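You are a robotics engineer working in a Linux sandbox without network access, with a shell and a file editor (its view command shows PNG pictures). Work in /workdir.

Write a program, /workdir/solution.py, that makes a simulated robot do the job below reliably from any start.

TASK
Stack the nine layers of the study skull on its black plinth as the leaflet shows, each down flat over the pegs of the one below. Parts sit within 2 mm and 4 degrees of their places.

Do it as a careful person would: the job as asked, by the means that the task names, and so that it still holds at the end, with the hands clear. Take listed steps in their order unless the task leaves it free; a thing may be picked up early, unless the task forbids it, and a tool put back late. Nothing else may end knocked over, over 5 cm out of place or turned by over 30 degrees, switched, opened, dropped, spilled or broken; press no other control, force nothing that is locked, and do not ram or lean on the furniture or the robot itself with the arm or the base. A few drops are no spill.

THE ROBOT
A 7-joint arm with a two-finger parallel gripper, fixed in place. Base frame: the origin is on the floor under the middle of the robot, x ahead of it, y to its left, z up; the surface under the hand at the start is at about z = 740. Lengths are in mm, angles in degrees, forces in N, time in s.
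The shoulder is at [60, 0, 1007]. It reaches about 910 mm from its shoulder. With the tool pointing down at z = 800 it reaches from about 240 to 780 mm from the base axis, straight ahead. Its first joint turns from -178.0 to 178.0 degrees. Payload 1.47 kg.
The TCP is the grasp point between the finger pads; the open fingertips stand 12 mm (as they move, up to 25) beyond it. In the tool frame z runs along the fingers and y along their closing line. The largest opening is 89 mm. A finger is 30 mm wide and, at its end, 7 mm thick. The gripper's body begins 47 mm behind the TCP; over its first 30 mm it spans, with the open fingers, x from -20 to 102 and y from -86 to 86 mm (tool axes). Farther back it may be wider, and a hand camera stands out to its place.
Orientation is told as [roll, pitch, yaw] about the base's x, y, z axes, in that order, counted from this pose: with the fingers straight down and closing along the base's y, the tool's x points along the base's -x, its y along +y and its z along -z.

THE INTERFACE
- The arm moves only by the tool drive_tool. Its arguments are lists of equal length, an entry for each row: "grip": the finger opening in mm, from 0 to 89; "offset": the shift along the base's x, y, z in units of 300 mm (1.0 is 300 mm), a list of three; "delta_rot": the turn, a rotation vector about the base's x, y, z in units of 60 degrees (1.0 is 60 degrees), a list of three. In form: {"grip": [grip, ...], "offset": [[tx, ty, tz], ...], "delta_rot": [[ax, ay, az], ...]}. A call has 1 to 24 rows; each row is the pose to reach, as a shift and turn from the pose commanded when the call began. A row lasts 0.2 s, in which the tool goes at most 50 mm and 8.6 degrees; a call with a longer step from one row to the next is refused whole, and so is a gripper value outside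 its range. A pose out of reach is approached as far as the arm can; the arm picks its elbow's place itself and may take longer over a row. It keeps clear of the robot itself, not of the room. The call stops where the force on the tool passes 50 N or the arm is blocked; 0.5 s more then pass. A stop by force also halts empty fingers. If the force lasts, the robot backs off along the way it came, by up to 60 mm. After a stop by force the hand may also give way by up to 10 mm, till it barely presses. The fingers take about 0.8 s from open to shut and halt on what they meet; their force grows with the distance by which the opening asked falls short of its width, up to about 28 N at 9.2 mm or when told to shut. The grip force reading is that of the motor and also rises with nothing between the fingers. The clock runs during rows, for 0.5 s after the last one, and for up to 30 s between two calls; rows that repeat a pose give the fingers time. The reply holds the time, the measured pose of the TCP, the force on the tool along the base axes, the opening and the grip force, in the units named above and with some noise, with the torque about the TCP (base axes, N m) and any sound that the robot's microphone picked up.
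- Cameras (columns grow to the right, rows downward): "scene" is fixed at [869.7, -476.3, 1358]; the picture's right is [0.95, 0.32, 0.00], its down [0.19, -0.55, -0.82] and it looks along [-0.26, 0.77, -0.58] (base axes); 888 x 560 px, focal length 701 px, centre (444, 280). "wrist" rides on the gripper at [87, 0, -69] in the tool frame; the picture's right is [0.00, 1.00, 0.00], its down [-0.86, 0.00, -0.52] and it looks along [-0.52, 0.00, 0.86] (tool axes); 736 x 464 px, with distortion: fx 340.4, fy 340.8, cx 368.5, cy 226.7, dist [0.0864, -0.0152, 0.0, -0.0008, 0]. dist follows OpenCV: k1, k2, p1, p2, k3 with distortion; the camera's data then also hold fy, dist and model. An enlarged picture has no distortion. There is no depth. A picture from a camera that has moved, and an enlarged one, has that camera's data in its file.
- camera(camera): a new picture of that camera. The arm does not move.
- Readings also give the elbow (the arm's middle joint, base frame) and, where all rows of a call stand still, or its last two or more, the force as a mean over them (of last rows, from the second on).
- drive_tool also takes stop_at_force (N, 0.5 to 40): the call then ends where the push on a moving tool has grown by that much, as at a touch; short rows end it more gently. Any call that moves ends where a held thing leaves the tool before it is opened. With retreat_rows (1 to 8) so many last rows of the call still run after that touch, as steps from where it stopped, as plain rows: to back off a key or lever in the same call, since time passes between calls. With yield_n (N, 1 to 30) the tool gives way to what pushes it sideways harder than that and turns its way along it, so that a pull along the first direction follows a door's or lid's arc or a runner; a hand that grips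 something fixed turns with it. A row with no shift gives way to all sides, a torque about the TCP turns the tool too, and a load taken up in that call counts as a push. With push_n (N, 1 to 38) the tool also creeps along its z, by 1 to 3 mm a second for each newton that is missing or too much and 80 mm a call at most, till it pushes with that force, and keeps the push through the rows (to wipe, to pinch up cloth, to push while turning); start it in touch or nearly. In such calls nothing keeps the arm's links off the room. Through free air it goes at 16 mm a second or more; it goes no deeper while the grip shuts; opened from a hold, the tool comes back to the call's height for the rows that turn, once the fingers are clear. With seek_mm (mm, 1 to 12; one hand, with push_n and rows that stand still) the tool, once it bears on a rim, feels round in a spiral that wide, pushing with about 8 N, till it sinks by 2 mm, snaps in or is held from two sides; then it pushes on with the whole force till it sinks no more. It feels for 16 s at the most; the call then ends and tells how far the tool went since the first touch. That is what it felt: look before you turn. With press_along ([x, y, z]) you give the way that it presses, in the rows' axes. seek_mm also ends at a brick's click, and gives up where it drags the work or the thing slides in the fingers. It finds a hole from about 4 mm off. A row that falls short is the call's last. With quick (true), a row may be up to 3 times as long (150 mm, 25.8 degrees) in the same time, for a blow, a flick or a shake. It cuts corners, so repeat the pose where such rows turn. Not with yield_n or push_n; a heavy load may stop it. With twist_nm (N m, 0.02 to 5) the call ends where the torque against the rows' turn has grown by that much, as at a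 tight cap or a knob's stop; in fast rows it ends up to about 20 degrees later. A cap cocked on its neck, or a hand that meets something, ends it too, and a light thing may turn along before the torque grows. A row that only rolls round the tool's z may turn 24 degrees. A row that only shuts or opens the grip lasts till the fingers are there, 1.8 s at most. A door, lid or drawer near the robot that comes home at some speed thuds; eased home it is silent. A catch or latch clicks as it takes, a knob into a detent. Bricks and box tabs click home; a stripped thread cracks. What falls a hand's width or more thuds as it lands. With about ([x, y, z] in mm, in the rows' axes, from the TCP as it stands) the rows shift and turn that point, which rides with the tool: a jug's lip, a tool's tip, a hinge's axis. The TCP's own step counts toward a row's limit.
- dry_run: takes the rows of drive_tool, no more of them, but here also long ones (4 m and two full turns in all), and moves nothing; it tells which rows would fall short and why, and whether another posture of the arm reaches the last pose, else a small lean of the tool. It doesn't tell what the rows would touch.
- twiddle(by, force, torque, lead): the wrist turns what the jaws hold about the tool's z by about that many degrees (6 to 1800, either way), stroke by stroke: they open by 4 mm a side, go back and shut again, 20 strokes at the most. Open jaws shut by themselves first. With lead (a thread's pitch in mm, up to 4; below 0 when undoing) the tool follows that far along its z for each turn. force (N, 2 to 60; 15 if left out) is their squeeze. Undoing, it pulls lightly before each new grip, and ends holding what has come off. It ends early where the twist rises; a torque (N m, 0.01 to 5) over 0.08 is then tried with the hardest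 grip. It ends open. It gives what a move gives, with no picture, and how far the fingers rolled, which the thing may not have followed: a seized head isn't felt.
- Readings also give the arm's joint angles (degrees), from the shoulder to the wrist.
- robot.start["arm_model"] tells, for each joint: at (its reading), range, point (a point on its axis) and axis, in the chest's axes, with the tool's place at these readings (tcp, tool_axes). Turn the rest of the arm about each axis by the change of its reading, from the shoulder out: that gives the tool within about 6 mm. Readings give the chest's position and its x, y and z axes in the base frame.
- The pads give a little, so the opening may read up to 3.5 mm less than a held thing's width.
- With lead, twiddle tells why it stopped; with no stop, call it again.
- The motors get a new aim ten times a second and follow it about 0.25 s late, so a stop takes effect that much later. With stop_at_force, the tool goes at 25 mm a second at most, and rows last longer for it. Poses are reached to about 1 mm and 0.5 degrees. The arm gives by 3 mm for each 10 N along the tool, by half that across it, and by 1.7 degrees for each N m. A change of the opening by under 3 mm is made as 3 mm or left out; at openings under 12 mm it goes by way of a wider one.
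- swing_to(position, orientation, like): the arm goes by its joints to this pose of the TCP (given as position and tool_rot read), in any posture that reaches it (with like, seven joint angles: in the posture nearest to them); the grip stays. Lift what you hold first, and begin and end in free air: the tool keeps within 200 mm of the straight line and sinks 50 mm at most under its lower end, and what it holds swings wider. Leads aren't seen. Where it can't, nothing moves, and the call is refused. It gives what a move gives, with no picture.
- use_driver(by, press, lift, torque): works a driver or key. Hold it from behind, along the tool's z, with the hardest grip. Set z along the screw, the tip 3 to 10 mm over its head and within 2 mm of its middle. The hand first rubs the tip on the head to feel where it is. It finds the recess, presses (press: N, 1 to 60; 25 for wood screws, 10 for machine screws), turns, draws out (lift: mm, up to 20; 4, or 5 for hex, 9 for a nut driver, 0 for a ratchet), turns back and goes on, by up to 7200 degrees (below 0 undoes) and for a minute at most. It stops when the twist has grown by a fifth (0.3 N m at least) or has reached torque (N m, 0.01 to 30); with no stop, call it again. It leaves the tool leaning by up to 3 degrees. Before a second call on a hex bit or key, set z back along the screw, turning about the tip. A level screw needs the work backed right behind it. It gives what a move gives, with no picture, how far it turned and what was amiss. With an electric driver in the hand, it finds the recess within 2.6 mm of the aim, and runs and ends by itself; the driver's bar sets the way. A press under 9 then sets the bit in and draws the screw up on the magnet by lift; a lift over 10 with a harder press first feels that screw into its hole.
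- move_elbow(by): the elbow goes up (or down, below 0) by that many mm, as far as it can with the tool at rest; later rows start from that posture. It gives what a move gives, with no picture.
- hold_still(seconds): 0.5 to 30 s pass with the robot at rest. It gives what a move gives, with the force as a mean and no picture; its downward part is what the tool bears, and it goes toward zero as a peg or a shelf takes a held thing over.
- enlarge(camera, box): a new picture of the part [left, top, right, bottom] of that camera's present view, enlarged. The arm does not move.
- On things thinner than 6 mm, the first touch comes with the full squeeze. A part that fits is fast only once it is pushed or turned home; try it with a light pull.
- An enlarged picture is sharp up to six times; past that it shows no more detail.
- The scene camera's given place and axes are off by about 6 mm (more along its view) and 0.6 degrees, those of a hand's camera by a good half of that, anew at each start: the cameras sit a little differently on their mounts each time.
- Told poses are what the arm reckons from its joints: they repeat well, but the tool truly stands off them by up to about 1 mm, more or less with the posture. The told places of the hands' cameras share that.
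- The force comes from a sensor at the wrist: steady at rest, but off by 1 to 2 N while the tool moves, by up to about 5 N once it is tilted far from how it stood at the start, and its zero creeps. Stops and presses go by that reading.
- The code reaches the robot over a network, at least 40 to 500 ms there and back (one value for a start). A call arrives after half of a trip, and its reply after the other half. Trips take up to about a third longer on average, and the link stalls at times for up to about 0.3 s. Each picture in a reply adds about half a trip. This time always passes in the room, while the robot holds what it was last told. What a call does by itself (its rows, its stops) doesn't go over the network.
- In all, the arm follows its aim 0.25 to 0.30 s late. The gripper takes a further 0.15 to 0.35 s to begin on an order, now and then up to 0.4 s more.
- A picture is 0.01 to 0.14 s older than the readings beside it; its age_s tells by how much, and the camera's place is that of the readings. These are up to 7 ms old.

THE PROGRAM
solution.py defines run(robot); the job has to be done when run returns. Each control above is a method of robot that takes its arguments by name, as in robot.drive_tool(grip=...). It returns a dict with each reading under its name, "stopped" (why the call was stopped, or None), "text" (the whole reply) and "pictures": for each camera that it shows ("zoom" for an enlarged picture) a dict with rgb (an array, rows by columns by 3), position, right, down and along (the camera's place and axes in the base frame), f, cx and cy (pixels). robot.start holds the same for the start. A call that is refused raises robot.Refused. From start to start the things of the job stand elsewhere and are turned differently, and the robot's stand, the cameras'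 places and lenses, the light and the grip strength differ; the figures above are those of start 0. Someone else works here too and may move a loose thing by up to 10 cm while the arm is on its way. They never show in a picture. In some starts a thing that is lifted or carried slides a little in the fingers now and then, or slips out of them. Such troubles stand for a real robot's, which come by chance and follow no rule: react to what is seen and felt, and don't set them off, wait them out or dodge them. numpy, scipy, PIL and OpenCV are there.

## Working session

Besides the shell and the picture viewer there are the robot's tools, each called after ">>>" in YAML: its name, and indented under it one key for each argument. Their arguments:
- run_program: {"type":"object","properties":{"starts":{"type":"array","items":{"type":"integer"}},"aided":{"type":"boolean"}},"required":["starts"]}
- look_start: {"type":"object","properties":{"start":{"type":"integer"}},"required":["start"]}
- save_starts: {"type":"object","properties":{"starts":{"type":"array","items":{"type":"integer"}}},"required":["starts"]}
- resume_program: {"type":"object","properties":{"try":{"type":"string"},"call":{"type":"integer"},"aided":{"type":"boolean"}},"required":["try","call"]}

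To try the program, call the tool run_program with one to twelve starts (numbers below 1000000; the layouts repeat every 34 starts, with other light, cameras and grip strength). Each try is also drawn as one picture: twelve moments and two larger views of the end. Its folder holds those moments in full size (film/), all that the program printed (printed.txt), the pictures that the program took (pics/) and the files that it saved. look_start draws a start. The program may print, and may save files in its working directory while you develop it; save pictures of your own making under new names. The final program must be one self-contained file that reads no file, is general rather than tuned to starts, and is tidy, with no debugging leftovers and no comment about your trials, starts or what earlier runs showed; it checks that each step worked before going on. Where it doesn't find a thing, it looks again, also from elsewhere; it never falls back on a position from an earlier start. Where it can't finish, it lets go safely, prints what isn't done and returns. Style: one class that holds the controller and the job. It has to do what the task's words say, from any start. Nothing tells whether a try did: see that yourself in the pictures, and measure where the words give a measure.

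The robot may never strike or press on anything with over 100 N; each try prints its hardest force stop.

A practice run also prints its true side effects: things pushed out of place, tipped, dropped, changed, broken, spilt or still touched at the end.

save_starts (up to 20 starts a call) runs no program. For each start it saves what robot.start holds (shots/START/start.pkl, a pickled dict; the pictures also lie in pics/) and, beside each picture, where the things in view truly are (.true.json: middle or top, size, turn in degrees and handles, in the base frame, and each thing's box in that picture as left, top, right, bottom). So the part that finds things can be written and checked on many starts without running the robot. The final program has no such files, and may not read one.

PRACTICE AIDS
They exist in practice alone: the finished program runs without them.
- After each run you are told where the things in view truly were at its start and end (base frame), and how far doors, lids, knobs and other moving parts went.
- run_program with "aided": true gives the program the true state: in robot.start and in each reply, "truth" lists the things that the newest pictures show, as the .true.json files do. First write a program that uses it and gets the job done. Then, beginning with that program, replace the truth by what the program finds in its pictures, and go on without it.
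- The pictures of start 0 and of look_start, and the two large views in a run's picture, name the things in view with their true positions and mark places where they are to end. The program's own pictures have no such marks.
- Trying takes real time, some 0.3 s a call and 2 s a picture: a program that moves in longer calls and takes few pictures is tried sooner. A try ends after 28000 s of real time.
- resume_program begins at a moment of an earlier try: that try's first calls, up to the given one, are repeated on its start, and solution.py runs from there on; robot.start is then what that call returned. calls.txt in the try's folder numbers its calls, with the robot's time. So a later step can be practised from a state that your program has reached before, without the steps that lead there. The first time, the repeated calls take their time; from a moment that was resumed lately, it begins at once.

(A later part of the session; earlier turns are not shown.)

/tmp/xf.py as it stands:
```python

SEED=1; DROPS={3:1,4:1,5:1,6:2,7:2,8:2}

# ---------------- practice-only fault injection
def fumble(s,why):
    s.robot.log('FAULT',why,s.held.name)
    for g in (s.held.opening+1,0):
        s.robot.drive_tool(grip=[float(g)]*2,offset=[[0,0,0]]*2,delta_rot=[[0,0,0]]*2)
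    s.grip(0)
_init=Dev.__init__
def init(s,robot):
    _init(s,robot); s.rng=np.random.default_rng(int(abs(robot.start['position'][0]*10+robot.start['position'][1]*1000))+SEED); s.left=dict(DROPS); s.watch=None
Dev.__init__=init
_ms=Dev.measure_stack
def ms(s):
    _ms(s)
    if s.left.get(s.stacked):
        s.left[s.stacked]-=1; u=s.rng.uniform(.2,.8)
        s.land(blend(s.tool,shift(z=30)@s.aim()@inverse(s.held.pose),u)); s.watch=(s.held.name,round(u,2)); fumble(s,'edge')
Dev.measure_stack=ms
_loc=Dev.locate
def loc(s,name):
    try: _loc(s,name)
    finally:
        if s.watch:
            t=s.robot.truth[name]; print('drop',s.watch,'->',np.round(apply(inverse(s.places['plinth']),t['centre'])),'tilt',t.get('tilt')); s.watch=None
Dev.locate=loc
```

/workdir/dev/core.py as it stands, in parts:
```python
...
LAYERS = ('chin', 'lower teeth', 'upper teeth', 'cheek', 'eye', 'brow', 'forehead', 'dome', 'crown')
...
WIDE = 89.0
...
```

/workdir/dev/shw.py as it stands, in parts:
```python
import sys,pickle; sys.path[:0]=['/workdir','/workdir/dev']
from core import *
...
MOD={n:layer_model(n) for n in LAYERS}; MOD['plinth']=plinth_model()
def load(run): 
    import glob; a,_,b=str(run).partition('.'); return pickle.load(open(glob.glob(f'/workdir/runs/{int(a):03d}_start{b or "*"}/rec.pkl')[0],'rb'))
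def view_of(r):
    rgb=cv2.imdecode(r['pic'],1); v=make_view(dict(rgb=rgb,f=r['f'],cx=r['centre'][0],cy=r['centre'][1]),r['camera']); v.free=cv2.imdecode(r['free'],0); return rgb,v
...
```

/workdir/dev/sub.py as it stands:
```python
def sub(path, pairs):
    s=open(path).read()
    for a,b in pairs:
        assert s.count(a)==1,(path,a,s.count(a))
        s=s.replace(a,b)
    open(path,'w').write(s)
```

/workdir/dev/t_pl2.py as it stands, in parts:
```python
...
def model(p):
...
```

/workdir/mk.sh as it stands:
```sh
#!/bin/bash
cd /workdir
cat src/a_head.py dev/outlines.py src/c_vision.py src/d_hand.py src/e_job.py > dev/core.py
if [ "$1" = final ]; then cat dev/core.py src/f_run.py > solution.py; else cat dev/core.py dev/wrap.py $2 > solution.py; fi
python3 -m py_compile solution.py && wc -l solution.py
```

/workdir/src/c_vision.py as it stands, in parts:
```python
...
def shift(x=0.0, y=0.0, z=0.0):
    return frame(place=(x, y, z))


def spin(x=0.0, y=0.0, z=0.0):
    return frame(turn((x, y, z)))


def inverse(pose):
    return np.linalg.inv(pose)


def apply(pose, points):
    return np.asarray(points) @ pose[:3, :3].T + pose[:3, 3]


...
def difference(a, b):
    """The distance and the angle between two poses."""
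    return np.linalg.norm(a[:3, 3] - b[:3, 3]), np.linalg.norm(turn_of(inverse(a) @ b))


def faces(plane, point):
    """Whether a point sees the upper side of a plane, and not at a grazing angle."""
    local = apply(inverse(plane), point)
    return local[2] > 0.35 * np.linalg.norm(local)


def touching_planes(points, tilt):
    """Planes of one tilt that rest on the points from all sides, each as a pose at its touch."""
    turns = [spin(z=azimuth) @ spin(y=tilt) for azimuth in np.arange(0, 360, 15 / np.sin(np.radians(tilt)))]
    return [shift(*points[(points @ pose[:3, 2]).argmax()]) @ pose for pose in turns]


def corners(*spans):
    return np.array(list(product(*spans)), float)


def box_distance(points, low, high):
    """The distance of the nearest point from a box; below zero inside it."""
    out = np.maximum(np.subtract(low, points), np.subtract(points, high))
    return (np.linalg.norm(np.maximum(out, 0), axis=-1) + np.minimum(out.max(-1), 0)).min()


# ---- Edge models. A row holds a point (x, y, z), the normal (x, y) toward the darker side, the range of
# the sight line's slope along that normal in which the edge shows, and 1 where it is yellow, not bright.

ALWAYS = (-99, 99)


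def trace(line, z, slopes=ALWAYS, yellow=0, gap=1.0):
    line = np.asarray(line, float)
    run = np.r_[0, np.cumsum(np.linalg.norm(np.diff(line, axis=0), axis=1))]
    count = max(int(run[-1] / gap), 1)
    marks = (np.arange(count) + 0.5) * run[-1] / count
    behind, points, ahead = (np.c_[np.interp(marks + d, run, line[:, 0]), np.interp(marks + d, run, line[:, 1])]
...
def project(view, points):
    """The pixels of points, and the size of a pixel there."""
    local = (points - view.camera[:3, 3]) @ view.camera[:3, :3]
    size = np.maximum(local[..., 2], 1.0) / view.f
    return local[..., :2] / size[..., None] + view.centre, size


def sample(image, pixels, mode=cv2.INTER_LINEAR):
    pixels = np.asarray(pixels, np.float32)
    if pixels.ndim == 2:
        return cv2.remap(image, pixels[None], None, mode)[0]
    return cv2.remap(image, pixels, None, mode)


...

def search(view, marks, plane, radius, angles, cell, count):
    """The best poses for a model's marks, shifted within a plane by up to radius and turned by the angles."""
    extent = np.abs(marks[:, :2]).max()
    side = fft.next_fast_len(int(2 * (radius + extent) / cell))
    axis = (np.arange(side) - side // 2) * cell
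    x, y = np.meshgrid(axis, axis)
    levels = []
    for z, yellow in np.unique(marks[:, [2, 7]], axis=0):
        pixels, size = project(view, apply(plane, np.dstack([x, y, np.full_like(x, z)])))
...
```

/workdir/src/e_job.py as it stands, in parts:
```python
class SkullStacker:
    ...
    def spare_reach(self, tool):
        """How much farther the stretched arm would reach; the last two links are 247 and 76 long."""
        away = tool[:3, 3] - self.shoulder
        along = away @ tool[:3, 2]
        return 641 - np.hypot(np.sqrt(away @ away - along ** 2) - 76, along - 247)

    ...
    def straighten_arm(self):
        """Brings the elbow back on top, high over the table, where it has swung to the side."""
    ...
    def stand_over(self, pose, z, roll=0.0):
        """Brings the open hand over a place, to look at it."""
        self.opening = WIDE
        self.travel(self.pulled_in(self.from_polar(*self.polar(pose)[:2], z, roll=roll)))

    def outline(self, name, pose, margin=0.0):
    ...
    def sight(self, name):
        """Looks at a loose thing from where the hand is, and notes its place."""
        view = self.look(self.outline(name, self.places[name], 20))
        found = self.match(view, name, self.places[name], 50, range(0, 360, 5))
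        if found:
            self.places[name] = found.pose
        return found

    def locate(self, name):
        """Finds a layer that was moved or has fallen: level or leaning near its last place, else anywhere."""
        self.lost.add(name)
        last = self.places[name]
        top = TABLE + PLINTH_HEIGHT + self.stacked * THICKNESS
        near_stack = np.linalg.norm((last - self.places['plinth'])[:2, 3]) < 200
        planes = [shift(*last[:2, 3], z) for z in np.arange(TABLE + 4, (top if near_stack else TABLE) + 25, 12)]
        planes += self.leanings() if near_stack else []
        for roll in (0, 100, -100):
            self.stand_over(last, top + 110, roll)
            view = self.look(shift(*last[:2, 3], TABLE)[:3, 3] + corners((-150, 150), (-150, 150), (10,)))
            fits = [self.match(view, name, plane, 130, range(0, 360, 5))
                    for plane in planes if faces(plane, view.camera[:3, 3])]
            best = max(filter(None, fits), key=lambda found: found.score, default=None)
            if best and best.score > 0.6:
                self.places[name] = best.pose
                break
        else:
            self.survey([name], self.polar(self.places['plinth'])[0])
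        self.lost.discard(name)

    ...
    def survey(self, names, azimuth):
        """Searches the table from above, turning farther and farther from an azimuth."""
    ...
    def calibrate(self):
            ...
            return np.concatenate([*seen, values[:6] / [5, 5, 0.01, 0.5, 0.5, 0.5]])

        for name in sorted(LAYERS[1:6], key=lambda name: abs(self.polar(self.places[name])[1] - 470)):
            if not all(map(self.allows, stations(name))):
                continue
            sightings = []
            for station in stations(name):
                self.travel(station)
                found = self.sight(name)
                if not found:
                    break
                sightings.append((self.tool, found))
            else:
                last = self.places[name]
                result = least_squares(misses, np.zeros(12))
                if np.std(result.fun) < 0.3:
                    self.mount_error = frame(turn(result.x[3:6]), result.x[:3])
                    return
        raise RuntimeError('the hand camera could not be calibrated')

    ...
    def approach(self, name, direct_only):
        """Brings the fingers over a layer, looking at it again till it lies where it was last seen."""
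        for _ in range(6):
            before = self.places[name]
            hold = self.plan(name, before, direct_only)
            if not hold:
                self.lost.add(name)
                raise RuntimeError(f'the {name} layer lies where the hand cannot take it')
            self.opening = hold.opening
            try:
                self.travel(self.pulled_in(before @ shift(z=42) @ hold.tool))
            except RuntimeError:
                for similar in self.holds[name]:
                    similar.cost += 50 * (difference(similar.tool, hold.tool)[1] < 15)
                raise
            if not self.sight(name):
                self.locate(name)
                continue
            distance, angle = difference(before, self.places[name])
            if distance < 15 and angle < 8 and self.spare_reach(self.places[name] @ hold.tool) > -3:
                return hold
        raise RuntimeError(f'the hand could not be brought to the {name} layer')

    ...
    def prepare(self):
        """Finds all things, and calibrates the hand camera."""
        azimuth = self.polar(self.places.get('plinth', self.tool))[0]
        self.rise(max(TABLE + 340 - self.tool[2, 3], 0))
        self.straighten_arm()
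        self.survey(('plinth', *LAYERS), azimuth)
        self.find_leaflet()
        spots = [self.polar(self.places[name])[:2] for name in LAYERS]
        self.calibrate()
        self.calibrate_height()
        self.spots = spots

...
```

```bash
cd /workdir && cp -r src src_v5 && cat > /tmp/e1.py <<'EOF'
import sys; sys.path.insert(0,'/workdir/dev')
from sub import sub
sub('/workdir/src/c_vision.py', [
('''def faces(plane, point):
    """Whether a point sees the upper side of a plane, and not at a grazing angle."""
    local = apply(inverse(plane), point)
    return local[2] > 0.35 * np.linalg.norm(local)


def touching_planes(points, tilt):
    """Planes of one tilt that rest on the points from all sides, each as a pose at its touch."""
    turns = [spin(z=azimuth) @ spin(y=tilt) for azimuth in np.arange(0, 360, 15 / np.sin(np.radians(tilt)))]
    return [shift(*points[(points @ pose[:3, 2]).argmax()]) @ pose for pose in turns]


def corners''', '''def corners'''),
('''    return (np.linalg.norm(np.maximum(out, 0), axis=-1) + np.minimum(out.max(-1), 0)).min()
''', '''    return (np.linalg.norm(np.maximum(out, 0), axis=-1) + np.minimum(out.max(-1), 0)).min()


def faces(plane, point):
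    """Whether a point sees the upper side of a plane, and not at a grazing angle."""
    local = apply(inverse(plane), point)
    return local[2] > 0.35 * np.linalg.norm(local)


def touching_planes(points, tilt):
    """Planes of one tilt that rest on the points from all sides, each as a pose at its touch."""
    turns = [spin(z=azimuth) @ spin(y=tilt) for azimuth in np.arange(0, 360, 15 / np.sin(np.radians(tilt)))]
    return [shift(*points[(points @ pose[:3, 2]).argmax()]) @ pose for pose in turns]
'''),
('''def search(view, marks''', '''def right_side_up(view, model, pose):
    """Whether a layer's brass shows against its bone; the outline alone is the same from below."""
    inside = model[:, :3] - 1.5 * np.c_[model[:, 3:5], np.zeros(len(model))]
    yellow = sample(view.shades[1], project(view, apply(pose, inside))[0])
    brass = model[:, 7] > 0
    return np.percentile(yellow[brass], 75) - np.median(yellow[~brass]) > 60


def search(view, marks''')])
sub('/workdir/src/e_job.py', [
('''        if found:
            self.places[name] = found.pose
        return found
''', '''        if found:
            self.places[name] = found.pose
            found.upright = right_side_up(view, self.models[name], found.pose)
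        return found
'''),
('''        self.lost.add(name)
        last = self.places[name]
''', '''        self.lost.add(name)
        self.straighten_arm()
        last = self.places[name]
'''),
('''        self.opening = WIDE
        for swing, tilt in''', '''        self.opening = WIDE
        self.straighten_arm()
        for swing, tilt in'''),
('''        self.straighten_arm()
        self.survey(('plinth', *LAYERS), azimuth)''', '''        self.survey(('plinth', *LAYERS), azimuth)'''),
('''            if not self.sight(name):
                self.locate(name)
                continue
            distance, angle = difference(before, self.places[name])
            if distance < 15 and angle < 8 and self.spare_reach(self.places[name] @ hold.tool) > -3:
                return hold
''', '''            found = self.sight(name)
            if not found:
                self.locate(name)
                continue
            distance, angle = difference(before, found.pose)
            if distance < 15 and angle < 8 and self.spare_reach(found.pose @ hold.tool) > -3:
                if not found.upright:
                    self.lost.add(name)
                    raise RuntimeError(f'the {name} layer lies upside down')
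                return hold
''')])
EOF
python3 /tmp/e1.py && ./mk.sh && cat > dev/t_flip2.py <<'EOF'
import sys,glob; sys.path[:0]=['/workdir','/workdir/dev']
from shw import *
from multiprocessing import Pool
np.set_printoptions(precision=2,suppress=True,linewidth=220)
def val(view, model, pose):
    inside = model[:, :3] - 1.5 * np.c_[model[:, 3:5], np.zeros(len(model))]
    yellow = sample(view.shades[1], project(view, apply(pose, inside))[0])
    brass = model[:, 7] > 0
    return np.percentile(yellow[brass], 75), np.median(yellow[~brass])
def one(d):
    R=pickle.load(open(d,'rb')); o=[]; seen=set()
    for i,r in enumerate(R):
        if r['who'] in('sight',) and r['found'] is not None and r['name'] in LAYERS:
            key=r['pic'][:3000].tobytes()
            if key in seen: continue
            seen.add(key); v=view_of(r)[1]; m=MOD[r['name']]; P=r['found']
            t=r['truth'].get(r['name'],{}).get('tilt',0)
            o.append((d[5:-8],i,r['name'],t,*val(v,m,P)))
    return o
if __name__=='__main__':
    with Pool(2) as p: A=sum(p.map(one,sorted(glob.glob('runs/01[56789]*/rec.pkl')+glob.glob('runs/02[123]*/rec.pkl'))),[])
    up=[a for a in A if a[3]<100]; dn=[a for a in A if a[3]>=100]
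    f=lambda a:a[4]-a[5]
    print(len(up),np.percentile([f(a) for a in up],[0,1,5,50,100])); print(len(dn),np.percentile([f(a) for a in dn],[0,50,95,100]))
    for a in sorted(up,key=f)[:12]: print(a)
    for a in sorted(dn,key=f)[-5:]: print(a)
EOF
python3 dev/t_flip2.py
```

```text
1279 solution.py
522 [104.31 106.16 111.34 126.8  175.52]
10 [ 0.84  3.41 17.85 25.71]
('017_start21', 2, 'eye', 0, np.float32(180.88815), np.float32(76.57623))
('023_start21', 2, 'eye', 0, np.float32(180.29831), np.float32(75.94838))
('023_start21', 4, 'eye', 0, np.float32(180.72377), np.float32(75.81524))
('017_start21', 4, 'eye', 0, np.float32(180.97595), np.float32(75.75801))
('023_start6', 41, 'eye', 0, np.float32(177.24576), np.float32(72.019745))
('023_start6', 49, 'eye', 11, np.float32(177.54692), np.float32(71.41568))
('019_start2', 78, 'forehead', 6, np.float32(178.89297), np.float32(72.60971))
('019_start15', 4, 'eye', 6, np.float32(177.93802), np.float32(71.47111))
('019_start2', 2, 'eye', 0, np.float32(184.25629), np.float32(76.69612))
('017_start21', 76, 'crown', 0, np.float32(174.72552), np.float32(66.94888))
('023_start21', 3, 'eye', 0, np.float32(181.27225), np.float32(73.2108))
('019_start2', 93, 'crown', 0, np.float32(177.31982), np.float32(69.10494))
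('023_start6', 167, 'forehead', 180, np.float32(64.26863), np.float32(60.712017))
('023_start3', 77, 'brow', 170, np.float32(64.17398), np.float32(58.466156))
('023_start6', 81, 'forehead', 180, np.float32(65.59207), np.float32(59.1944))
('023_start14', 107, 'eye', 170, np.float32(56.36532), np.float32(48.10978))
('023_start21', 101, 'forehead', 169, np.float32(86.55758), np.float32(60.848907))
```

```bash
cd /workdir && cat dev/x_find.py dev/mkf.sh; cat dev/x_fault.py 2>/dev/null | head -120; ls dev; cat tr.sh
```

```text
_sn=Dev.stack_next
done=set()
def sn(s):
    if s.stacked and s.stacked not in done:
        done.add(s.stacked); k=s.stacked; p=s.places['plinth'].copy(); s.find_stack(); s.robot.log('FOUND',k,s.stacked,pstr(inverse(p)@s.places['plinth']))
    _sn(s)
Dev.stack_next=sn
_po=Dev.pick_out
def po(s,view,best,middle):
    if s.stacked: s.rec.append(dict(who='survey',name='plinth',guess=s.places['plinth'],stacked=s.stacked,middle=middle,pic=cv2.imencode('.png',s.robot.pic['rgb'])[1],f=view.f,centre=view.centre,camera=view.camera,free=cv2.imencode('.png',view.free)[1],found=None))
    _po(s,view,best,middle)
Dev.pick_out=po
#!/bin/bash
# mkf.sh SEED NF "kinds" "{fixed}"
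cd /workdir; (echo; echo "SEED=$1; NF=$2; KINDS='$3'.split(); FIXED=${4:-dict()}"; cat dev/x_fault.py) > /tmp/xf.py; ./mk.sh dev /tmp/xf.py

# ---------------- practice-only fault injection

def fumble(s,why):
    s.robot.log('FAULT',why,s.held.name); print('fault',why,s.held.name)
    for g in (s.held.opening+1,0):
        s.robot.drive_tool(grip=[float(g)]*2,offset=[[0,0,0]]*2,delta_rot=[[0,0,0]]*2)
    s.grip(0)
_init=Dev.__init__
def init(s,robot):
    _init(s,robot); s.rng=np.random.default_rng(int(abs(robot.start['position'][0]*10+robot.start['position'][1]*1000))+SEED)
    s.faults=dict(zip(s.rng.permutation(9)[:NF].tolist(),s.rng.choice(KINDS,NF).tolist())); s.faults.update(FIXED); print('plan',s.faults)
Dev.__init__=init
_ms=Dev.measure_stack
def ms(s):
    f=s.faults.get(s.stacked)
    if f=='onlayer':
        del s.faults[s.stacked]
        rest=[n for n in LAYERS[s.stacked+1:] if s.polar(s.places[n])[1]<640]
        if rest:
            p=s.places[s.rng.choice(rest)]; az,r=s.polar(p)[:2]; t=s.polar(s.tool)
            s.travel(s.lifted(shift(*s.rng.uniform(-45,45,2))@s.from_polar(az,r,*t[2:]))); fumble(s,f)
    _ms(s)
    above=lambda h:shift(z=h)@s.aim()@inverse(s.held.pose)
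    if f in('hover','high','edge','moved','side'): del s.faults[s.stacked]
    if f=='hover': s.land(above(30),above(11)); fumble(s,f)
    if f=='high': s.land(above(30)); fumble(s,f)
    if f=='edge': s.land(blend(s.tool,above(30),s.rng.uniform(.3,.85))); fumble(s,f)
    if f=='side': fumble(s,f)
    if f=='moved':
        a=s.rng.uniform(0,6.28); d=shift(*(s.rng.uniform(25,70)*np.array([np.cos(a),np.sin(a)])))
        s.robot.log('FAULT moved',d[:2,3]); print('fault moved',s.held.name,d[:2,3].round()); s.pegs=d@s.pegs; s.places['plinth']=d@s.places['plinth']
Dev.measure_stack=ms
_fd=Dev.feel_down
def fd(s,goal,force):
    if force==6 and s.faults.get(s.stacked)=='slide':
        del s.faults[s.stacked]; a=s.rng.uniform(0,6.28); d=shift(*(s.rng.uniform(2,5)*np.array([np.cos(a),np.sin(a)])))
        s.robot.log('FAULT slide',d[:2,3]); print('fault slide',s.held.name,d[:2,3].round(1)); s.held.pose=inverse(s.tool)@inverse(d)@s.tool@s.held.pose; s.land(d@s.tool); goal=d@goal
    return _fd(s,goal,force)
Dev.feel_down=fd
base.py
bias.py
build.py
calib0.pkl
calib0.py
calib1.py
collect.py
collect2.py
core.py
crownT.pkl
crownfr.py
export.py
knob.py
leaflets.pkl
lean.py
lines.pkl
mkf.sh
ortho.py
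outlines.py
pegs.py
plinth.py
rel.py
show_lines.py
shw.py
sub.py
t1.py
t_desc.py
t_f.py
t_flip.py
t_flip2.py
t_hand.py
t_leaf.py
t_leaf2.py
t_lean.py
t_off.py
t_parts.py
t_pl.py
t_pl2.py
t_plan.py
t_pls.py
t_search.py
t_slips.py
t_tr.py
vis.py
wrap.py
x_fault.py
x_find.py
x_hand.py
x_res.py
x_rim.py
x_tip.py
x_touch.py
#!/bin/bash
# tr.sh RUN_start : trace without the plain calls
grep -v "^   \." /workdir/runs/$1/trace.txt | cut -c1-${2:-170}
```

```bash
cd /workdir && (echo; echo "SEED=5; NF=3; KINDS='moved onlayer'.split(); FIXED=dict()"; cat dev/x_fault.py dev/x_find.py) > /tmp/xf.py; ./mk.sh dev /tmp/xf.py
```

```text
1334 solution.py
```

>>> run_program:
  starts: [4,11,13,16]
  aided: true

```text
start 4: the program ran to its end; ended at 834 s after 355 calls; force stops 0; side effects: none; picture: runs/024_start4/film.png
truly, at the start (base frame, mm): skull plinth middle [519.0, 188.0, 751.0], turned -86.0 degrees; chin layer middle [603.0, 22.0, 757.0], turned -45.0 degrees; lower teeth layer middle [468.0, 398.0, 757.0], turned -45.0 degrees; upper teeth layer middle [808.0, 60.0, 757.0], turned -45.0 degrees; cheek layer middle [728.0, 146.0, 757.0], turned -45.0 degrees; eye layer middle [322.0, 312.0, 757.0], turned 72.0 degrees; brow layer middle [701.0, -55.0, 757.0], turned 119.0 degrees; forehead layer middle [413.0, 532.0, 757.0], turned -105.0 degrees; dome layer middle [193.0, 399.0, 754.0], turned 64.0 degrees; crown layer middle [262.0, 474.0, 759.0], turned -49.0 degrees; skull board middle [365.0, 380.0, 744.0], turned -45.0 degrees
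truly, at the end (base frame, mm): skull plinth middle [519.0, 188.0, 751.0], turned -85.0 degrees; chin layer middle [518.0, 188.0, 765.0], turned -85.0 degrees; lower teeth layer middle [526.0, 189.0, 776.0], turned -86.0 degrees; upper teeth layer middle [530.0, 189.0, 787.0], turned -85.0 degrees; cheek layer middle [534.0, 190.0, 799.0], turned -86.0 degrees; eye layer middle [537.0, 190.0, 810.0], turned -86.0 degrees; brow layer middle [537.0, 189.0, 821.0], turned -86.0 degrees; forehead layer middle [540.0, 189.0, 832.0], turned -86.0 degrees; dome layer middle [536.0, 189.0, 842.0], turned -85.0 degrees; crown layer middle [530.0, 188.0, 860.0], turned -84.0 degrees; layer board middle [707.0, 42.0, 744.0], turned -45.0 degrees; skull board middle [365.0, 380.0, 744.0], turned -45.0 degrees; skull leaflet middle [729.0, 527.0, 873.0], turned -33.0 degrees
plan {4: 'moved', 3: 'moved', 6: 'onlayer'}
tips 0.7
Trouble: the chin layer has slipped out of the fingers.
tips 0.33
fault moved cheek [ 13. -49.]
Trouble: the cheek layer does not lie flat in its place.
Trouble: the stack is not where it was.
fault moved eye [-68. -10.]
Trouble: the eye layer does not lie flat in its place.
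Trouble: the stack is not where it was.
Trouble: the forehead layer has slipped out of the fingers.
All nine layers are stacked.
real 1002 calls 355 clock 834.2 offsets [[-0.3,-0.2],[-0.4,-0.1],[-0.1,-0.3],[-0.1,-0.3],[-0.1,-0.3],[0.9,-0.9],'N',[0.9,-0.7],[0.9,-0.7],[0.9,-0.7],[-1.6,-0.2],'N',[0.2,-0.3],[-0.6,0.1],[0.4,0.0],[1.5,-0.1],'N',[-0.2,0.9],[-0.2,1.0]]

start 11: the program ran to its end; ended at 240 s after 88 calls; force stops 0; side effects: none; picture: runs/024_start11/film.png
truly, at the start (base frame, mm): skull plinth middle [446.0, -168.0, 751.0], turned -89.0 degrees; chin layer middle [365.0, -377.0, 757.0], turned -88.0 degrees; lower teeth layer middle [581.0, 5.0, 757.0], turned 89.0 degrees; upper teeth layer middle [542.0, -511.0, 757.0], turned -49.0 degrees; cheek layer middle [541.0, -373.0, 757.0], turned -88.0 degrees; eye layer middle [369.0, -19.0, 757.0], turned 43.0 degrees; brow layer middle [334.0, -492.0, 757.0], turned 85.0 degrees; forehead layer middle [550.0, 193.0, 754.0], turned -115.0 degrees; dome layer middle [308.0, 109.0, 756.0], turned -90.0 degrees; crown layer middle [359.0, 210.0, 754.0], turned -135.0 degrees; layer board middle [454.0, -434.0, 744.0], turned -88.0 degrees
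truly, at the end (base frame, mm): skull plinth middle [446.0, -168.0, 751.0], turned -89.0 degrees; chin layer middle [379.0, -66.0, 768.0], turned -90.0 degrees; lower teeth layer middle [581.0, 5.0, 757.0], turned 89.0 degrees; upper teeth layer middle [542.0, -511.0, 757.0], turned -49.0 degrees; eye layer middle [369.0, -19.0, 757.0], turned 43.0 degrees; forehead layer middle [550.0, 193.0, 754.0], turned -115.0 degrees; dome layer middle [308.0, 109.0, 756.0], turned -90.0 degrees; crown layer middle [359.0, 210.0, 754.0], turned -135.0 degrees; skull board middle [430.0, 50.0, 744.0], turned -90.0 degrees; layer board middle [454.0, -434.0, 744.0], turned -88.0 degrees; skull leaflet middle [794.0, -199.0, 873.0], turned -93.0 degrees
plan {1: 'onlayer', 3: 'moved', 0: 'moved'}
tips 0.95
fault moved chin [-66. -10.]
Trouble: the chin layer does not lie flat in its place.
Trouble: the stack is not where it was.
Trouble: there is no free place for the chin layer.
Trouble: there is no free place for the chin layer.
Trouble: there is no free place for the chin layer.
Trouble: there is no free place for the chin layer.
Trouble: there is no free place for the chin layer.
Trouble: there is no free place for the chin layer.
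Trouble: there is no free place for the chin layer.
Trouble: there is no free place for the chin layer.
Giving up. Not stacked: chin, lower teeth, upper teeth, cheek, eye, brow, forehead, dome, crown.
real 230 calls 88 clock 239.4 offsets [[0.0,0.0],[0.0,0.0]]

start 13: the program ran to its end; ended at 942 s after 409 calls; force stops 0; side effects: none; picture: runs/024_start13/film.png
truly, at the start (base frame, mm): skull plinth middle [511.0, 245.0, 751.0], turned 155.0 degrees; chin layer middle [619.0, 109.0, 757.0], turned -50.0 degrees; lower teeth layer middle [466.0, 474.0, 757.0], turned -45.0 degrees; upper teeth layer middle [826.0, 130.0, 757.0], turned -50.0 degrees; cheek layer middle [753.0, 223.0, 757.0], turned -50.0 degrees; eye layer middle [331.0, 329.0, 757.0], turned -10.0 degrees; brow layer middle [697.0, -3.0, 757.0], turned 8.0 degrees; forehead layer middle [415.0, 628.0, 757.0], turned -82.0 degrees; dome layer middle [191.0, 442.0, 756.0], turned -86.0 degrees; crown layer middle [254.0, 541.0, 759.0], turned -18.0 degrees; layer board middle [724.0, 121.0, 744.0], turned -50.0 degrees
truly, at the end (base frame, mm): skull plinth middle [511.0, 245.0, 751.0], turned 155.0 degrees; chin layer middle [512.0, 247.0, 765.0], turned 155.0 degrees; lower teeth layer middle [509.0, 240.0, 776.0], turned 156.0 degrees; upper teeth layer middle [507.0, 235.0, 787.0], turned 156.0 degrees; cheek layer middle [506.0, 231.0, 799.0], turned 156.0 degrees; eye layer middle [505.0, 228.0, 810.0], turned 156.0 degrees; brow layer middle [505.0, 229.0, 821.0], turned 156.0 degrees; forehead layer middle [503.0, 226.0, 832.0], turned 156.0 degrees; dome layer middle [504.0, 229.0, 842.0], turned 156.0 degrees; crown layer middle [507.0,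 235.0, 860.0], turned 155.0 degrees; layer board middle [724.0, 121.0, 744.0], turned -50.0 degrees; skull board middle [364.0, 454.0, 744.0], turned -45.0 degrees; skull leaflet middle [783.0, 518.0, 873.0], turned -48.0 degrees
plan {8: 'moved', 3: 'moved', 5: 'moved'}
tips -0.11
Trouble: the lower teeth layer has slipped out of the fingers.
fault moved cheek [52. 11.]
Trouble: the cheek layer does not lie flat in its place.
Trouble: the stack is not where it was.
fault moved brow [-13.  50.]
Trouble: the brow layer does not lie flat in its place.
Trouble: the stack is not where it was.
Trouble: the forehead layer has slipped out of the fingers.
Trouble: the dome layer has slipped out of the fingers.
Trouble: the dome layer has slipped out of the fingers.
Trouble: the crown layer has slipped out of the fingers.
fault moved crown [-56. -13.]
Trouble: the stack is not where it was.
All nine layers are stacked.
real 1083 calls 409 clock 942.0 offsets [[-0.0,-0.3],[0.3,-0.2],[-0.1,0.3],[-0.1,0.3],[0.1,-0.2],[0.2,-0.3],[0.2,-0.3],[1.7,0.1],'N',[0.8,0.0],[0.7,0.1],[-0.3,-0.7],[-0.1,-1.4],'N',[-0.4,-0.3]]

start 16: the program ran to its end; ended at 532 s after 229 calls; force stops 0; side effects: none; picture: runs/024_start16/film.png
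truly, at the start (base frame, mm): skull plinth middle [583.0, 328.0, 751.0], turned -137.0 degrees; chin layer middle [576.0, 62.0, 757.0], turned -49.0 degrees; lower teeth layer middle [475.0, 459.0, 757.0], turned 118.0 degrees; upper teeth layer middle [783.0, 85.0, 757.0], turned -49.0 degrees; cheek layer middle [709.0, 177.0, 757.0], turned -49.0 degrees; eye layer middle [356.0, 210.0, 754.0], turned -61.0 degrees; brow layer middle [658.0, -56.0, 757.0], turned -20.0 degrees; forehead layer middle [361.0, 577.0, 757.0], turned 159.0 degrees; dome layer middle [238.0, 491.0, 755.0], turned -177.0 degrees; crown layer middle [394.0, 352.0, 762.0], turned -27.0 degrees; skull board middle [339.0, 410.0, 744.0], turned -45.0 degrees; skull leaflet middle [711.0, 537.0, 873.0], turned -37.0 degrees
truly, at the end (base frame, mm): skull plinth middle [584.0, 329.0, 751.0], turned -137.0 degrees; chin layer middle [583.0, 330.0, 765.0], turned -137.0 degrees; lower teeth layer middle [588.0, 325.0, 776.0], turned -138.0 degrees; upper teeth layer middle [592.0, 321.0, 787.0], turned -138.0 degrees; cheek layer middle [595.0, 317.0, 799.0], turned -138.0 degrees; eye layer middle [597.0, 315.0, 810.0], turned -137.0 degrees; brow layer middle [596.0, 315.0, 821.0], turned -137.0 degrees; forehead layer middle [687.0, 377.0, 749.0], turned -25.0 degrees; dome layer middle [238.0, 491.0, 755.0], turned -177.0 degrees; crown layer middle [394.0, 352.0, 762.0], turned -27.0 degrees; skull leaflet middle [712.0, 537.0, 873.0], turned -37.0 degrees; layer board middle [685.0, 74.0, 744.0], turned -48.0 degrees; skull board middle [339.0, 410.0, 744.0], turned -45.0 degrees
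plan {3: 'moved', 8: 'moved', 6: 'moved'}
tips 3.26
fault moved cheek [-28.  18.]
Trouble: the cheek layer does not lie flat in its place.
fault moved forehead [15. 42.]
Trouble: the forehead layer does not lie flat in its place.
Trouble: the forehead layer lies where the hand cannot take it.
Trouble: the forehead layer lies where the hand cannot take it.
Trouble: the forehead layer lies where the hand cannot take it.
Trouble: the forehead layer lies where the hand cannot take it.
Trouble: the forehead layer lies where the hand cannot take it.
Trouble: the forehead layer lies where the hand cannot take it.
Trouble: the forehead layer lies where the hand cannot take it.
Trouble: the forehead layer lies where the hand cannot take it.
Trouble: the forehead layer lies where the hand cannot take it.
Giving up. Not stacked: forehead, dome, crown.
real 708 calls 229 clock 532.3 offsets [[-0.2,-0.1],[-0.4,-0.6],[0.6,0.2],[0.6,0.2],[0.1,-1.1],[-0.4,-0.7],[-0.2,-0.1],[-0.2,-0.1],[-0.2,-0.1]]
```

```bash
cd /workdir && ./tr.sh 024_start11 200; grep -n "^   \." runs/024_start11/trace.txt | tail -40 | cut -c1-200
```

```text
SURVEY {'plint': 0.5, 'chin': 0.73, 'lower': 0.5, 'upper': 0.91, 'cheek': 0.97, 'eye': 0.51, 'brow': 0.74, 'foreh': 0.51, 'dome': 0.5, 'crown': 0.5}
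SURVEY {'plint': 0.5, 'chin': 0.85, 'lower': 0.5, 'upper': 0.91, 'cheek': 0.97, 'eye': 0.51, 'brow': 0.79, 'foreh': 0.51, 'dome': 0.5, 'crown': 0.5}
SURVEY {'plint': 0.69, 'chin': 0.93, 'lower': 0.9, 'upper': 0.91, 'cheek': 0.97, 'eye': 0.53, 'brow': 0.86, 'foreh': 0.53, 'dome': 0.5, 'crown': 0.5}
SURVEY {'plint': 0.69, 'chin': 0.93, 'lower': 0.9, 'upper': 0.91, 'cheek': 0.97, 'eye': 0.53, 'brow': 0.86, 'foreh': 0.53, 'dome': 0.5, 'crown': 0.5}
SURVEY {'plint': 0.69, 'chin': 0.93, 'lower': 0.9, 'upper': 0.91, 'cheek': 0.97, 'eye': 0.99, 'brow': 0.86, 'foreh': 0.9, 'dome': 0.95, 'crown': 0.5}
SURVEY {'plint': 0.69, 'chin': 0.93, 'lower': 0.9, 'upper': 0.91, 'cheek': 0.97, 'eye': 0.99, 'brow': 0.86, 'foreh': 0.9, 'dome': 0.95, 'crown': 0.5}
SURVEY {'plint': 0.73, 'chin': 0.93, 'lower': 0.9, 'upper': 0.91, 'cheek': 0.97, 'eye': 0.99, 'brow': 0.88, 'foreh': 0.9, 'dome': 0.95, 'crown': 0.55}
LEAFLET [688.21, -174.75, 750.47][0.15, -59.56, -2.53]
 M 0 sight lower teeth sup 0.95 sc 0.95 vs guess [0.75, -3.47, -2.64][-0.77, -0.28, -0.49] z 749.01 tilt 0.40
 M 1 sight lower teeth sup 0.97 sc 0.97 vs guess [-1.21, -0.58, -0.32][-0.11, -0.24, 0.03] z 748.68 tilt 0.46
 M 2 sight lower teeth sup 0.96 sc 0.96 vs guess [-2.0, 2.23, 0.49][-0.53, 0.01, 0.06] z 749.17 tilt 0.44
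 M 3 sight lower teeth sup 0.96 sc 0.96 vs guess [4.29, -0.45, -0.22][0.22, 0.71, -0.03] z 748.97 tilt 0.36
 M 4 sight lower teeth sup 0.97 sc 0.97 vs guess [-1.57, 2.98, -0.18][-0.28, 0.05, -0.13] z 748.80 tilt 0.51
MOUNT [-1.7, -2.23, 0.0][-0.21, 0.17, 0.23]
 M 5 calibrate_height plinth sup 0.90 sc 0.90 vs guess [2.89, 12.42, -0.81][-0.28, 0.08, -1.08] z 758.05 tilt 0.30
MOUNT [-1.7, -2.23, 2.05][-0.21, 0.17, 0.23]
PICK chin
 M 6 sight chin sup 0.98 sc 0.98 vs guess [1.64, 1.44, -3.42][-0.64, 0.64, -0.34] z 747.26 tilt 0.05
 HOLD x 22 pitch 0 open 86 cost 0.0 firm True direct True r/roll [478.  54.]
 feel_down left 7.95 xy [ 0.4 -0.4]
TIPS 0.95 True
 feel_down left -0.21 xy [-0.44 -0.01]
 M 7 measure_held chin sup 0.97 sc 0.83 vs guess [0.11, -0.25, -0.0][0.07, -0.02, 0.1] z 815.44 tilt 0.27
 M 8 sight_top pegs sup 0.99 sc 0.70 vs guess [-0.41, 1.59, 0.01][-0.06, 0.02, -0.25] z 756.01 tilt 0.06
FAULT moved [-65.72289655 -10.33707206]
 M 9 measure_held chin sup 0.97 sc 0.83 vs guess [-0.06, 0.16, 0.07][-0.05, -0.0, -0.03] z 767.06 tilt 0.20
 feel_down left 7.8 xy [0.73 0.22]
 M 10 match_on_pegs chin NONE
 M 11 is_seated chin sup 0.91 sc 0.91 vs guess [-0.66, -0.68, 1.75][-0.11, 4.47, -0.14] z 757.75 tilt 4.47
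 SEATED chin False [0.0, 0.0, 0.0][0.0, 0.0, 0.0] trim [0. 0. 0.]
TROUBLE
 M 12 match_on_pegs chin NONE
 M 13 is_seated chin sup 0.90 sc 0.90 vs guess [-0.49, -0.62, 1.73][-0.11, 4.46, -0.13] z 757.73 tilt 4.46
 SEATED chin False [0.0, 0.0, 0.0][0.0, 0.0, 0.0] trim [0. 0. 0.]
LOCATE chin
 M 14 locate chin sup 0.91 sc 0.91 vs guess [0.37, 0.64, 13.48][-7.15, -0.49, 179.83] z 757.48 tilt 4.57
 M 15 locate chin sup 0.91 sc 0.91 vs guess [0.38, 0.63, 1.49][-7.16, -0.48, 179.83] z 757.49 tilt 4.57
 M 16 locate chin sup 0.91 sc 0.91 vs guess [0.39, 0.63, -10.5][-7.18, -0.47, 179.82] z 757.50 tilt 4.59
 M 17 locate chin sup 0.91 sc 0.91 vs guess [-63.08, 68.13, -22.74][-23.2, -12.95, 97.47] z 757.55 tilt 4.59
 located [389.53, -179.2, 757.55][-7.19, -0.36, 179.81]
PICK chin
 M 18 sight chin sup 0.99 sc 0.99 vs guess [0.39, 0.52, 0.03][0.1, -0.23, 0.04] z 757.55 tilt 4.35
 HOLD x 22 pitch 0 open 86 cost 0.0 firm True direct True r/roll [355.  30.]
 feel_down left 0.32 xy [-0.1  -0.64]
 M 19 measure_held chin sup 0.90 sc 0.77 vs guess [0.29, 0.85, -0.05][0.03, -0.19, -0.09] z 815.76 tilt 0.27
 M 20 sight_top pegs NONE
TROUBLE
SET ASIDE
TROUBLE
SET ASIDE
TROUBLE
SET ASIDE
TROUBLE
SET ASIDE
TROUBLE
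SET ASIDE
TROUBLE
SET ASIDE
TROUBLE
SET ASIDE
TROUBLE
SET ASIDE
SET ASIDE
 feel_down left 22.66 xy [0.2 0.1]
48:   . 40 drive 6 115.5 [351.5, -379.0, 784.9] [0.0, 0.0, -178.7] F [-0.2, 0.3, -1.2] w 72.0 ff 27.4 q [-38, 19, -14, 126, 8, 35, -60]  mean force: [-0.2, 0.37, -1.16]
49:   . 41 drive 10 118.4 [432.5, -282.7, 837.8] [-0.1, -0.3, -179.5] F [0.2, 0.6, -0.6] w 72.0 ff 27.9 q [-26, 11, -11, 127, 3, 43, -40]  mean force: [0.24, 0.56, -0.66]
53:   . 44 drive 8 122.0 [366.1, -180.5, 789.2] [-0.2, 0.1, -179.8] F [-0.3, 0.3, -0.7] w 72.0 ff 27.6 q [-22, -1, -9, 152, 0, 28, -31]  mean force: [-0.07, 0.31, -0.75]
55:   . 46 drive 4 124.2 [365.4, -179.4, 789.5] [0.1, -0.2, -179.9] F [0.0, 0.5, -0.8] w 72.0 ff 27.9 q [-22, -1, -9, 152, -1, 29, -30]  mean force: [-0.01, 0.46, -0.91]
56:   . 47 drive 19 127.6 [366.9, -179.7, 778.0] [0.0, -0.2, -179.9] F [-0.2, 0.3, -0.2] w 71.6 ff 28.0 q [-22, 2, -9, 152, 0, 26, -30] stopped in row 13: the force on the tool changed by as much as w
58:   . 48 drive 1 129.2 [366.8, -179.7, 778.0] [0.0, -0.2, -179.9] F [-0.3, 0.5, -0.4] w 85.7 ff 0.1 q [-22, 2, -9, 152, 0, 26, -30]  mean force: [-0.21, 0.48, -0.38]
59:   . 49 drive 6 131.3 [366.1, -179.7, 795.3] [0.0, -0.2, -179.9] F [-0.1, 0.6, -0.5] w 85.7 ff 0.1 q [-22, -2, -9, 152, -1, 30, -30]  mean force: [-0.14, 0.63, -0.47]
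60:   . 50 drive 1 132.8 [366.0, -179.6, 795.2] [0.0, -0.2, -179.9] F [-0.2, 0.5, -0.5] w 88.7 ff 0.0 q [-22, -2, -9, 152, -1, 30, -30]  mean force: [-0.15, 0.64, -0.46]
61:   . 51 drive 8 135.3 [393.6, -180.8, 886.7] [-0.1, 10.1, -179.8] F [0.3, 0.8, -0.6] w 88.7 ff 0.1 q [-20, -17, -10, 151, 4, 37, -34]  mean force: [0.26, 0.73, -0.79]
66:   . 53 drive 6 137.9 [393.4, -180.3, 911.7] [-0.1, 10.1, -179.8] F [0.0, 0.8, -0.5] w 88.7 ff 0.2 q [-21, -20, -10, 149, 3, 42, -32]  mean force: [-0.14, 0.78, -0.52]
67:   . 54 drive 6 140.0 [393.5, -180.5, 887.0] [0.0, 10.3, -179.8] F [0.3, 0.9, -0.5] w 88.7 ff 0.0 q [-20, -17, -10, 151, 4, 37, -33]  mean force: [0.29, 0.81, -0.62]
72:   . 56 drive 12 143.8 [389.2, -179.7, 867.1] [0.2, -0.3, 151.4] F [0.1, 0.5, -0.5] w 88.7 ff 0.0 q [-25, -9, -4, 145, -1, 45, 1]  mean force: [0.12, 0.4, -0.55]
79:   . 58 drive 11 148.8 [362.3, -179.7, 820.1] [-0.5, 4.7, 179.6] F [-0.1, 0.8, -0.5] w 85.7 ff 0.0 q [-22, -9, -10, 156, 3, 30, -34]  mean force: [0.03, 0.75, -0.54]
82:   . 60 drive 4 151.3 [364.5, -178.8, 792.3] [0.0, 4.2, -179.6] F [0.0, 0.6, -0.9] w 85.7 ff 0.1 q [-21, -3, -10, 156, 4, 24, -35]  mean force: [0.16, 0.49, -0.73]
83:   . 61 drive 14 154.9 [365.4, -180.4, 778.5] [0.1, 4.2, 179.9] F [0.4, 0.4, -0.4] w 85.7 ff 0.1 q [-21, 0, -10, 156, 6, 21, -36]  mean force: [0.32, 0.38, -0.37]
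85:   . 62 drive 1 157.2 [365.6, -180.3, 778.7] [-0.1, 4.5, 179.9] F [0.1, 0.2, -0.2] w 71.6 ff 27.7 q [-21, 0, -10, 156, 7, 21, -37]  mean force: [0.17, 0.31, -0.09]
86:   . 63 drive 6 159.2 [365.7, -179.9, 793.5] [-0.1, 4.5, 179.9] F [0.3, 0.3, -0.9] w 71.6 ff 27.6 q [-21, -3, -10, 156, 4, 24, -35]  mean force: [0.1, 0.37, -0.92]
87:   . 64 drive 12 162.6 [366.3, -65.5, 838.7] [-0.1, 0.1, 179.9] F [0.1, 0.6, -1.1] w 71.6 ff 27.6 q [-14, -18, 2, 159, 1, 39, -13]  mean force: [0.27, 0.7, -1.02]
91:   . 67 drive 6 165.8 [366.1, -65.8, 864.0] [-0.1, 0.1, 179.8] F [-0.3, 0.6, -1.0] w 71.6 ff 28.3 q [-14, -22, 2, 157, 1, 45, -13]  mean force: [-0.28, 0.54, -0.9]
94:   . 68 drive 6 167.9 [366.3, -66.3, 888.7] [-0.1, 0.1, 179.8] F [-0.2, 0.2, -1.2] w 71.6 ff 27.9 q [-14, -25, 2, 155, 1, 50, -13]  mean force: [-0.17, 0.25, -1.1]
97:   . 69 drive 6 170.0 [365.9, -65.9, 914.6] [-0.1, 0.1, 179.8] F [0.2, 0.3, -1.1] w 71.6 ff 27.5 q [-14, -28, 2, 152, 1, 56, -13]  mean force: [0.11, 0.39, -1.07]
100:   . 70 drive 6 172.1 [366.4, -66.3, 938.9] [-0.1, 0.1, 179.8] F [-0.1, 0.6, -0.8] w 71.6 ff 27.8 q [-14, -30, 1, 149, 1, 60, -13]  mean force: [-0.14, 0.56, -0.84]
103:   . 71 drive 6 174.3 [366.5, -66.1, 964.2] [-0.1, 0.1, 179.8] F [0.0, 0.6, -1.1] w 71.6 ff 27.5 q [-15, -31, 3, 146, 2, 65, -14]  mean force: [-0.02, 0.53, -0.99]
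106:   . 72 drive 6 176.4 [366.4, -66.1, 989.4] [-0.1, 0.1, 179.8] F [-0.1, 0.6, -1.3] w 71.6 ff 27.6 q [-15, -32, 2, 143, 2, 69, -14]  mean force: [-0.06, 0.62, -1.11]
109:   . 73 drive 6 178.5 [366.5, -65.9, 1013.6] [-0.1, 0.1, 179.8] F [0.1, 0.6, -1.1] w 71.6 ff 28.0 q [-15, -33, 2, 139, 1, 74, -13]  mean force: [0.12, 0.39, -1.08]
112:   . 74 drive 6 180.7 [366.1, -66.0, 1038.4] [-0.1, 0.1, 179.8] F [0.1, 0.6, -1.2] w 71.6 ff 27.2 q [-15, -33, 2, 135, 1, 78, -13]  mean force: [0.04, 0.58, -1.16]
115:   . 75 drive 22 186.1 [366.4, -66.1, 1012.0] [-0.1, 0.1, 179.8] F [-0.2, 0.7, -0.6] w 71.6 ff 27.5 q [-15, -32, 2, 139, 1, 73, -13]  
116:   . 76 drive 22 191.4 [365.6, -66.0, 985.7] [-0.1, 0.1, 179.8] F [0.0, 0.5, -1.1] w 71.6 ff 28.0 q [-15, -32, 2, 143, 1, 69, -13]  
117:   . 77 drive 22 196.6 [366.5, -65.9, 959.4] [-0.1, 0.1, 179.8] F [-0.3, 0.8, -1.0] w 71.6 ff 27.5 q [-15, -31, 2, 147, 1, 64, -13]  
118:   . 78 drive 22 201.9 [366.4, -66.1, 932.7] [-0.1, 0.1, 179.8] F [-0.1, 0.7, -1.0] w 71.6 ff 27.6 q [-15, -29, 2, 150, 1, 59, -13]  
119:   . 79 drive 22 207.1 [366.6, -66.1, 906.8] [-0.1, 0.1, 179.9] F [-0.3, 0.6, -1.1] w 71.6 ff 27.7 q [-14, -27, 2, 153, 1, 54, -13]  
120:   . 80 drive 22 212.4 [366.3, -65.9, 880.2] [-0.1, 0.1, 179.8] F [-0.3, 0.7, -1.1] w 71.6 ff 27.6 q [-14, -24, 2, 155, 1, 48, -13]  
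121:   . 81 drive 22 217.6 [366.6, -65.8, 853.6] [-0.1, 0.1, 179.8] F [0.0, 0.4, -1.1] w 71.6 ff 27.6 q [-14, -20, 2, 158, 1, 42, -13]  
122:   . 82 drive 22 222.9 [365.9, -65.6, 828.0] [-0.1, 0.1, 179.8] F [-0.1, 0.4, -1.2] w 71.6 ff 27.5 q [-14, -16, 2, 159, 1, 37, -13]  
123:   . 83 drive 22 228.1 [366.3, -65.6, 800.9] [0.0, 0.1, 179.8] F [-0.1, 0.8, -1.2] w 71.6 ff 28.3 q [-14, -11, 2, 160, 1, 30, -13]  
124:   . 84 drive 22 232.6 [366.3, -65.9, 781.6] [-0.1, 0.1, 179.8] F [0.0, 0.5, -0.1] w 71.6 ff 28.1 q [-14, -6, 2, 161, 1, 25, -13] stopped in row 19: the force on the tool changed by as much as was
126:   . 85 drive 1 234.1 [366.3, -65.9, 781.6] [-0.1, 0.1, 179.8] F [0.1, 0.6, -0.4] w 86.5 ff 0.1 q [-14, -6, 2, 161, 1, 25, -13]  mean force: [0.01, 0.51, -0.44]
127:   . 86 drive 6 236.1 [366.2, -65.8, 798.6] [-0.1, 0.1, 179.8] F [-0.1, 0.4, -0.6] w 86.5 ff 0.1 q [-14, -10, 2, 160, 1, 30, -13]  mean force: [-0.07, 0.5, -0.48]
128:   . 87 drive 1 237.2 [366.2, -65.8, 798.6] [-0.1, 0.1, 179.8] F [0.0, 0.5, -0.4] w 86.5 ff 0.0 q [-14, -10, 2, 160, 1, 30, -13]  mean force: [-0.05, 0.48, -0.51]
129:   . 88 drive 7 239.4 [366.2, -65.6, 878.2] [-0.1, 0.1, 179.9] F [0.0, 0.6, -0.3] w 86.5 ff 0.0 q [-14, -24, 2, 156, 1, 48, -13]  mean force: [-0.2, 0.63, -0.16]
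```

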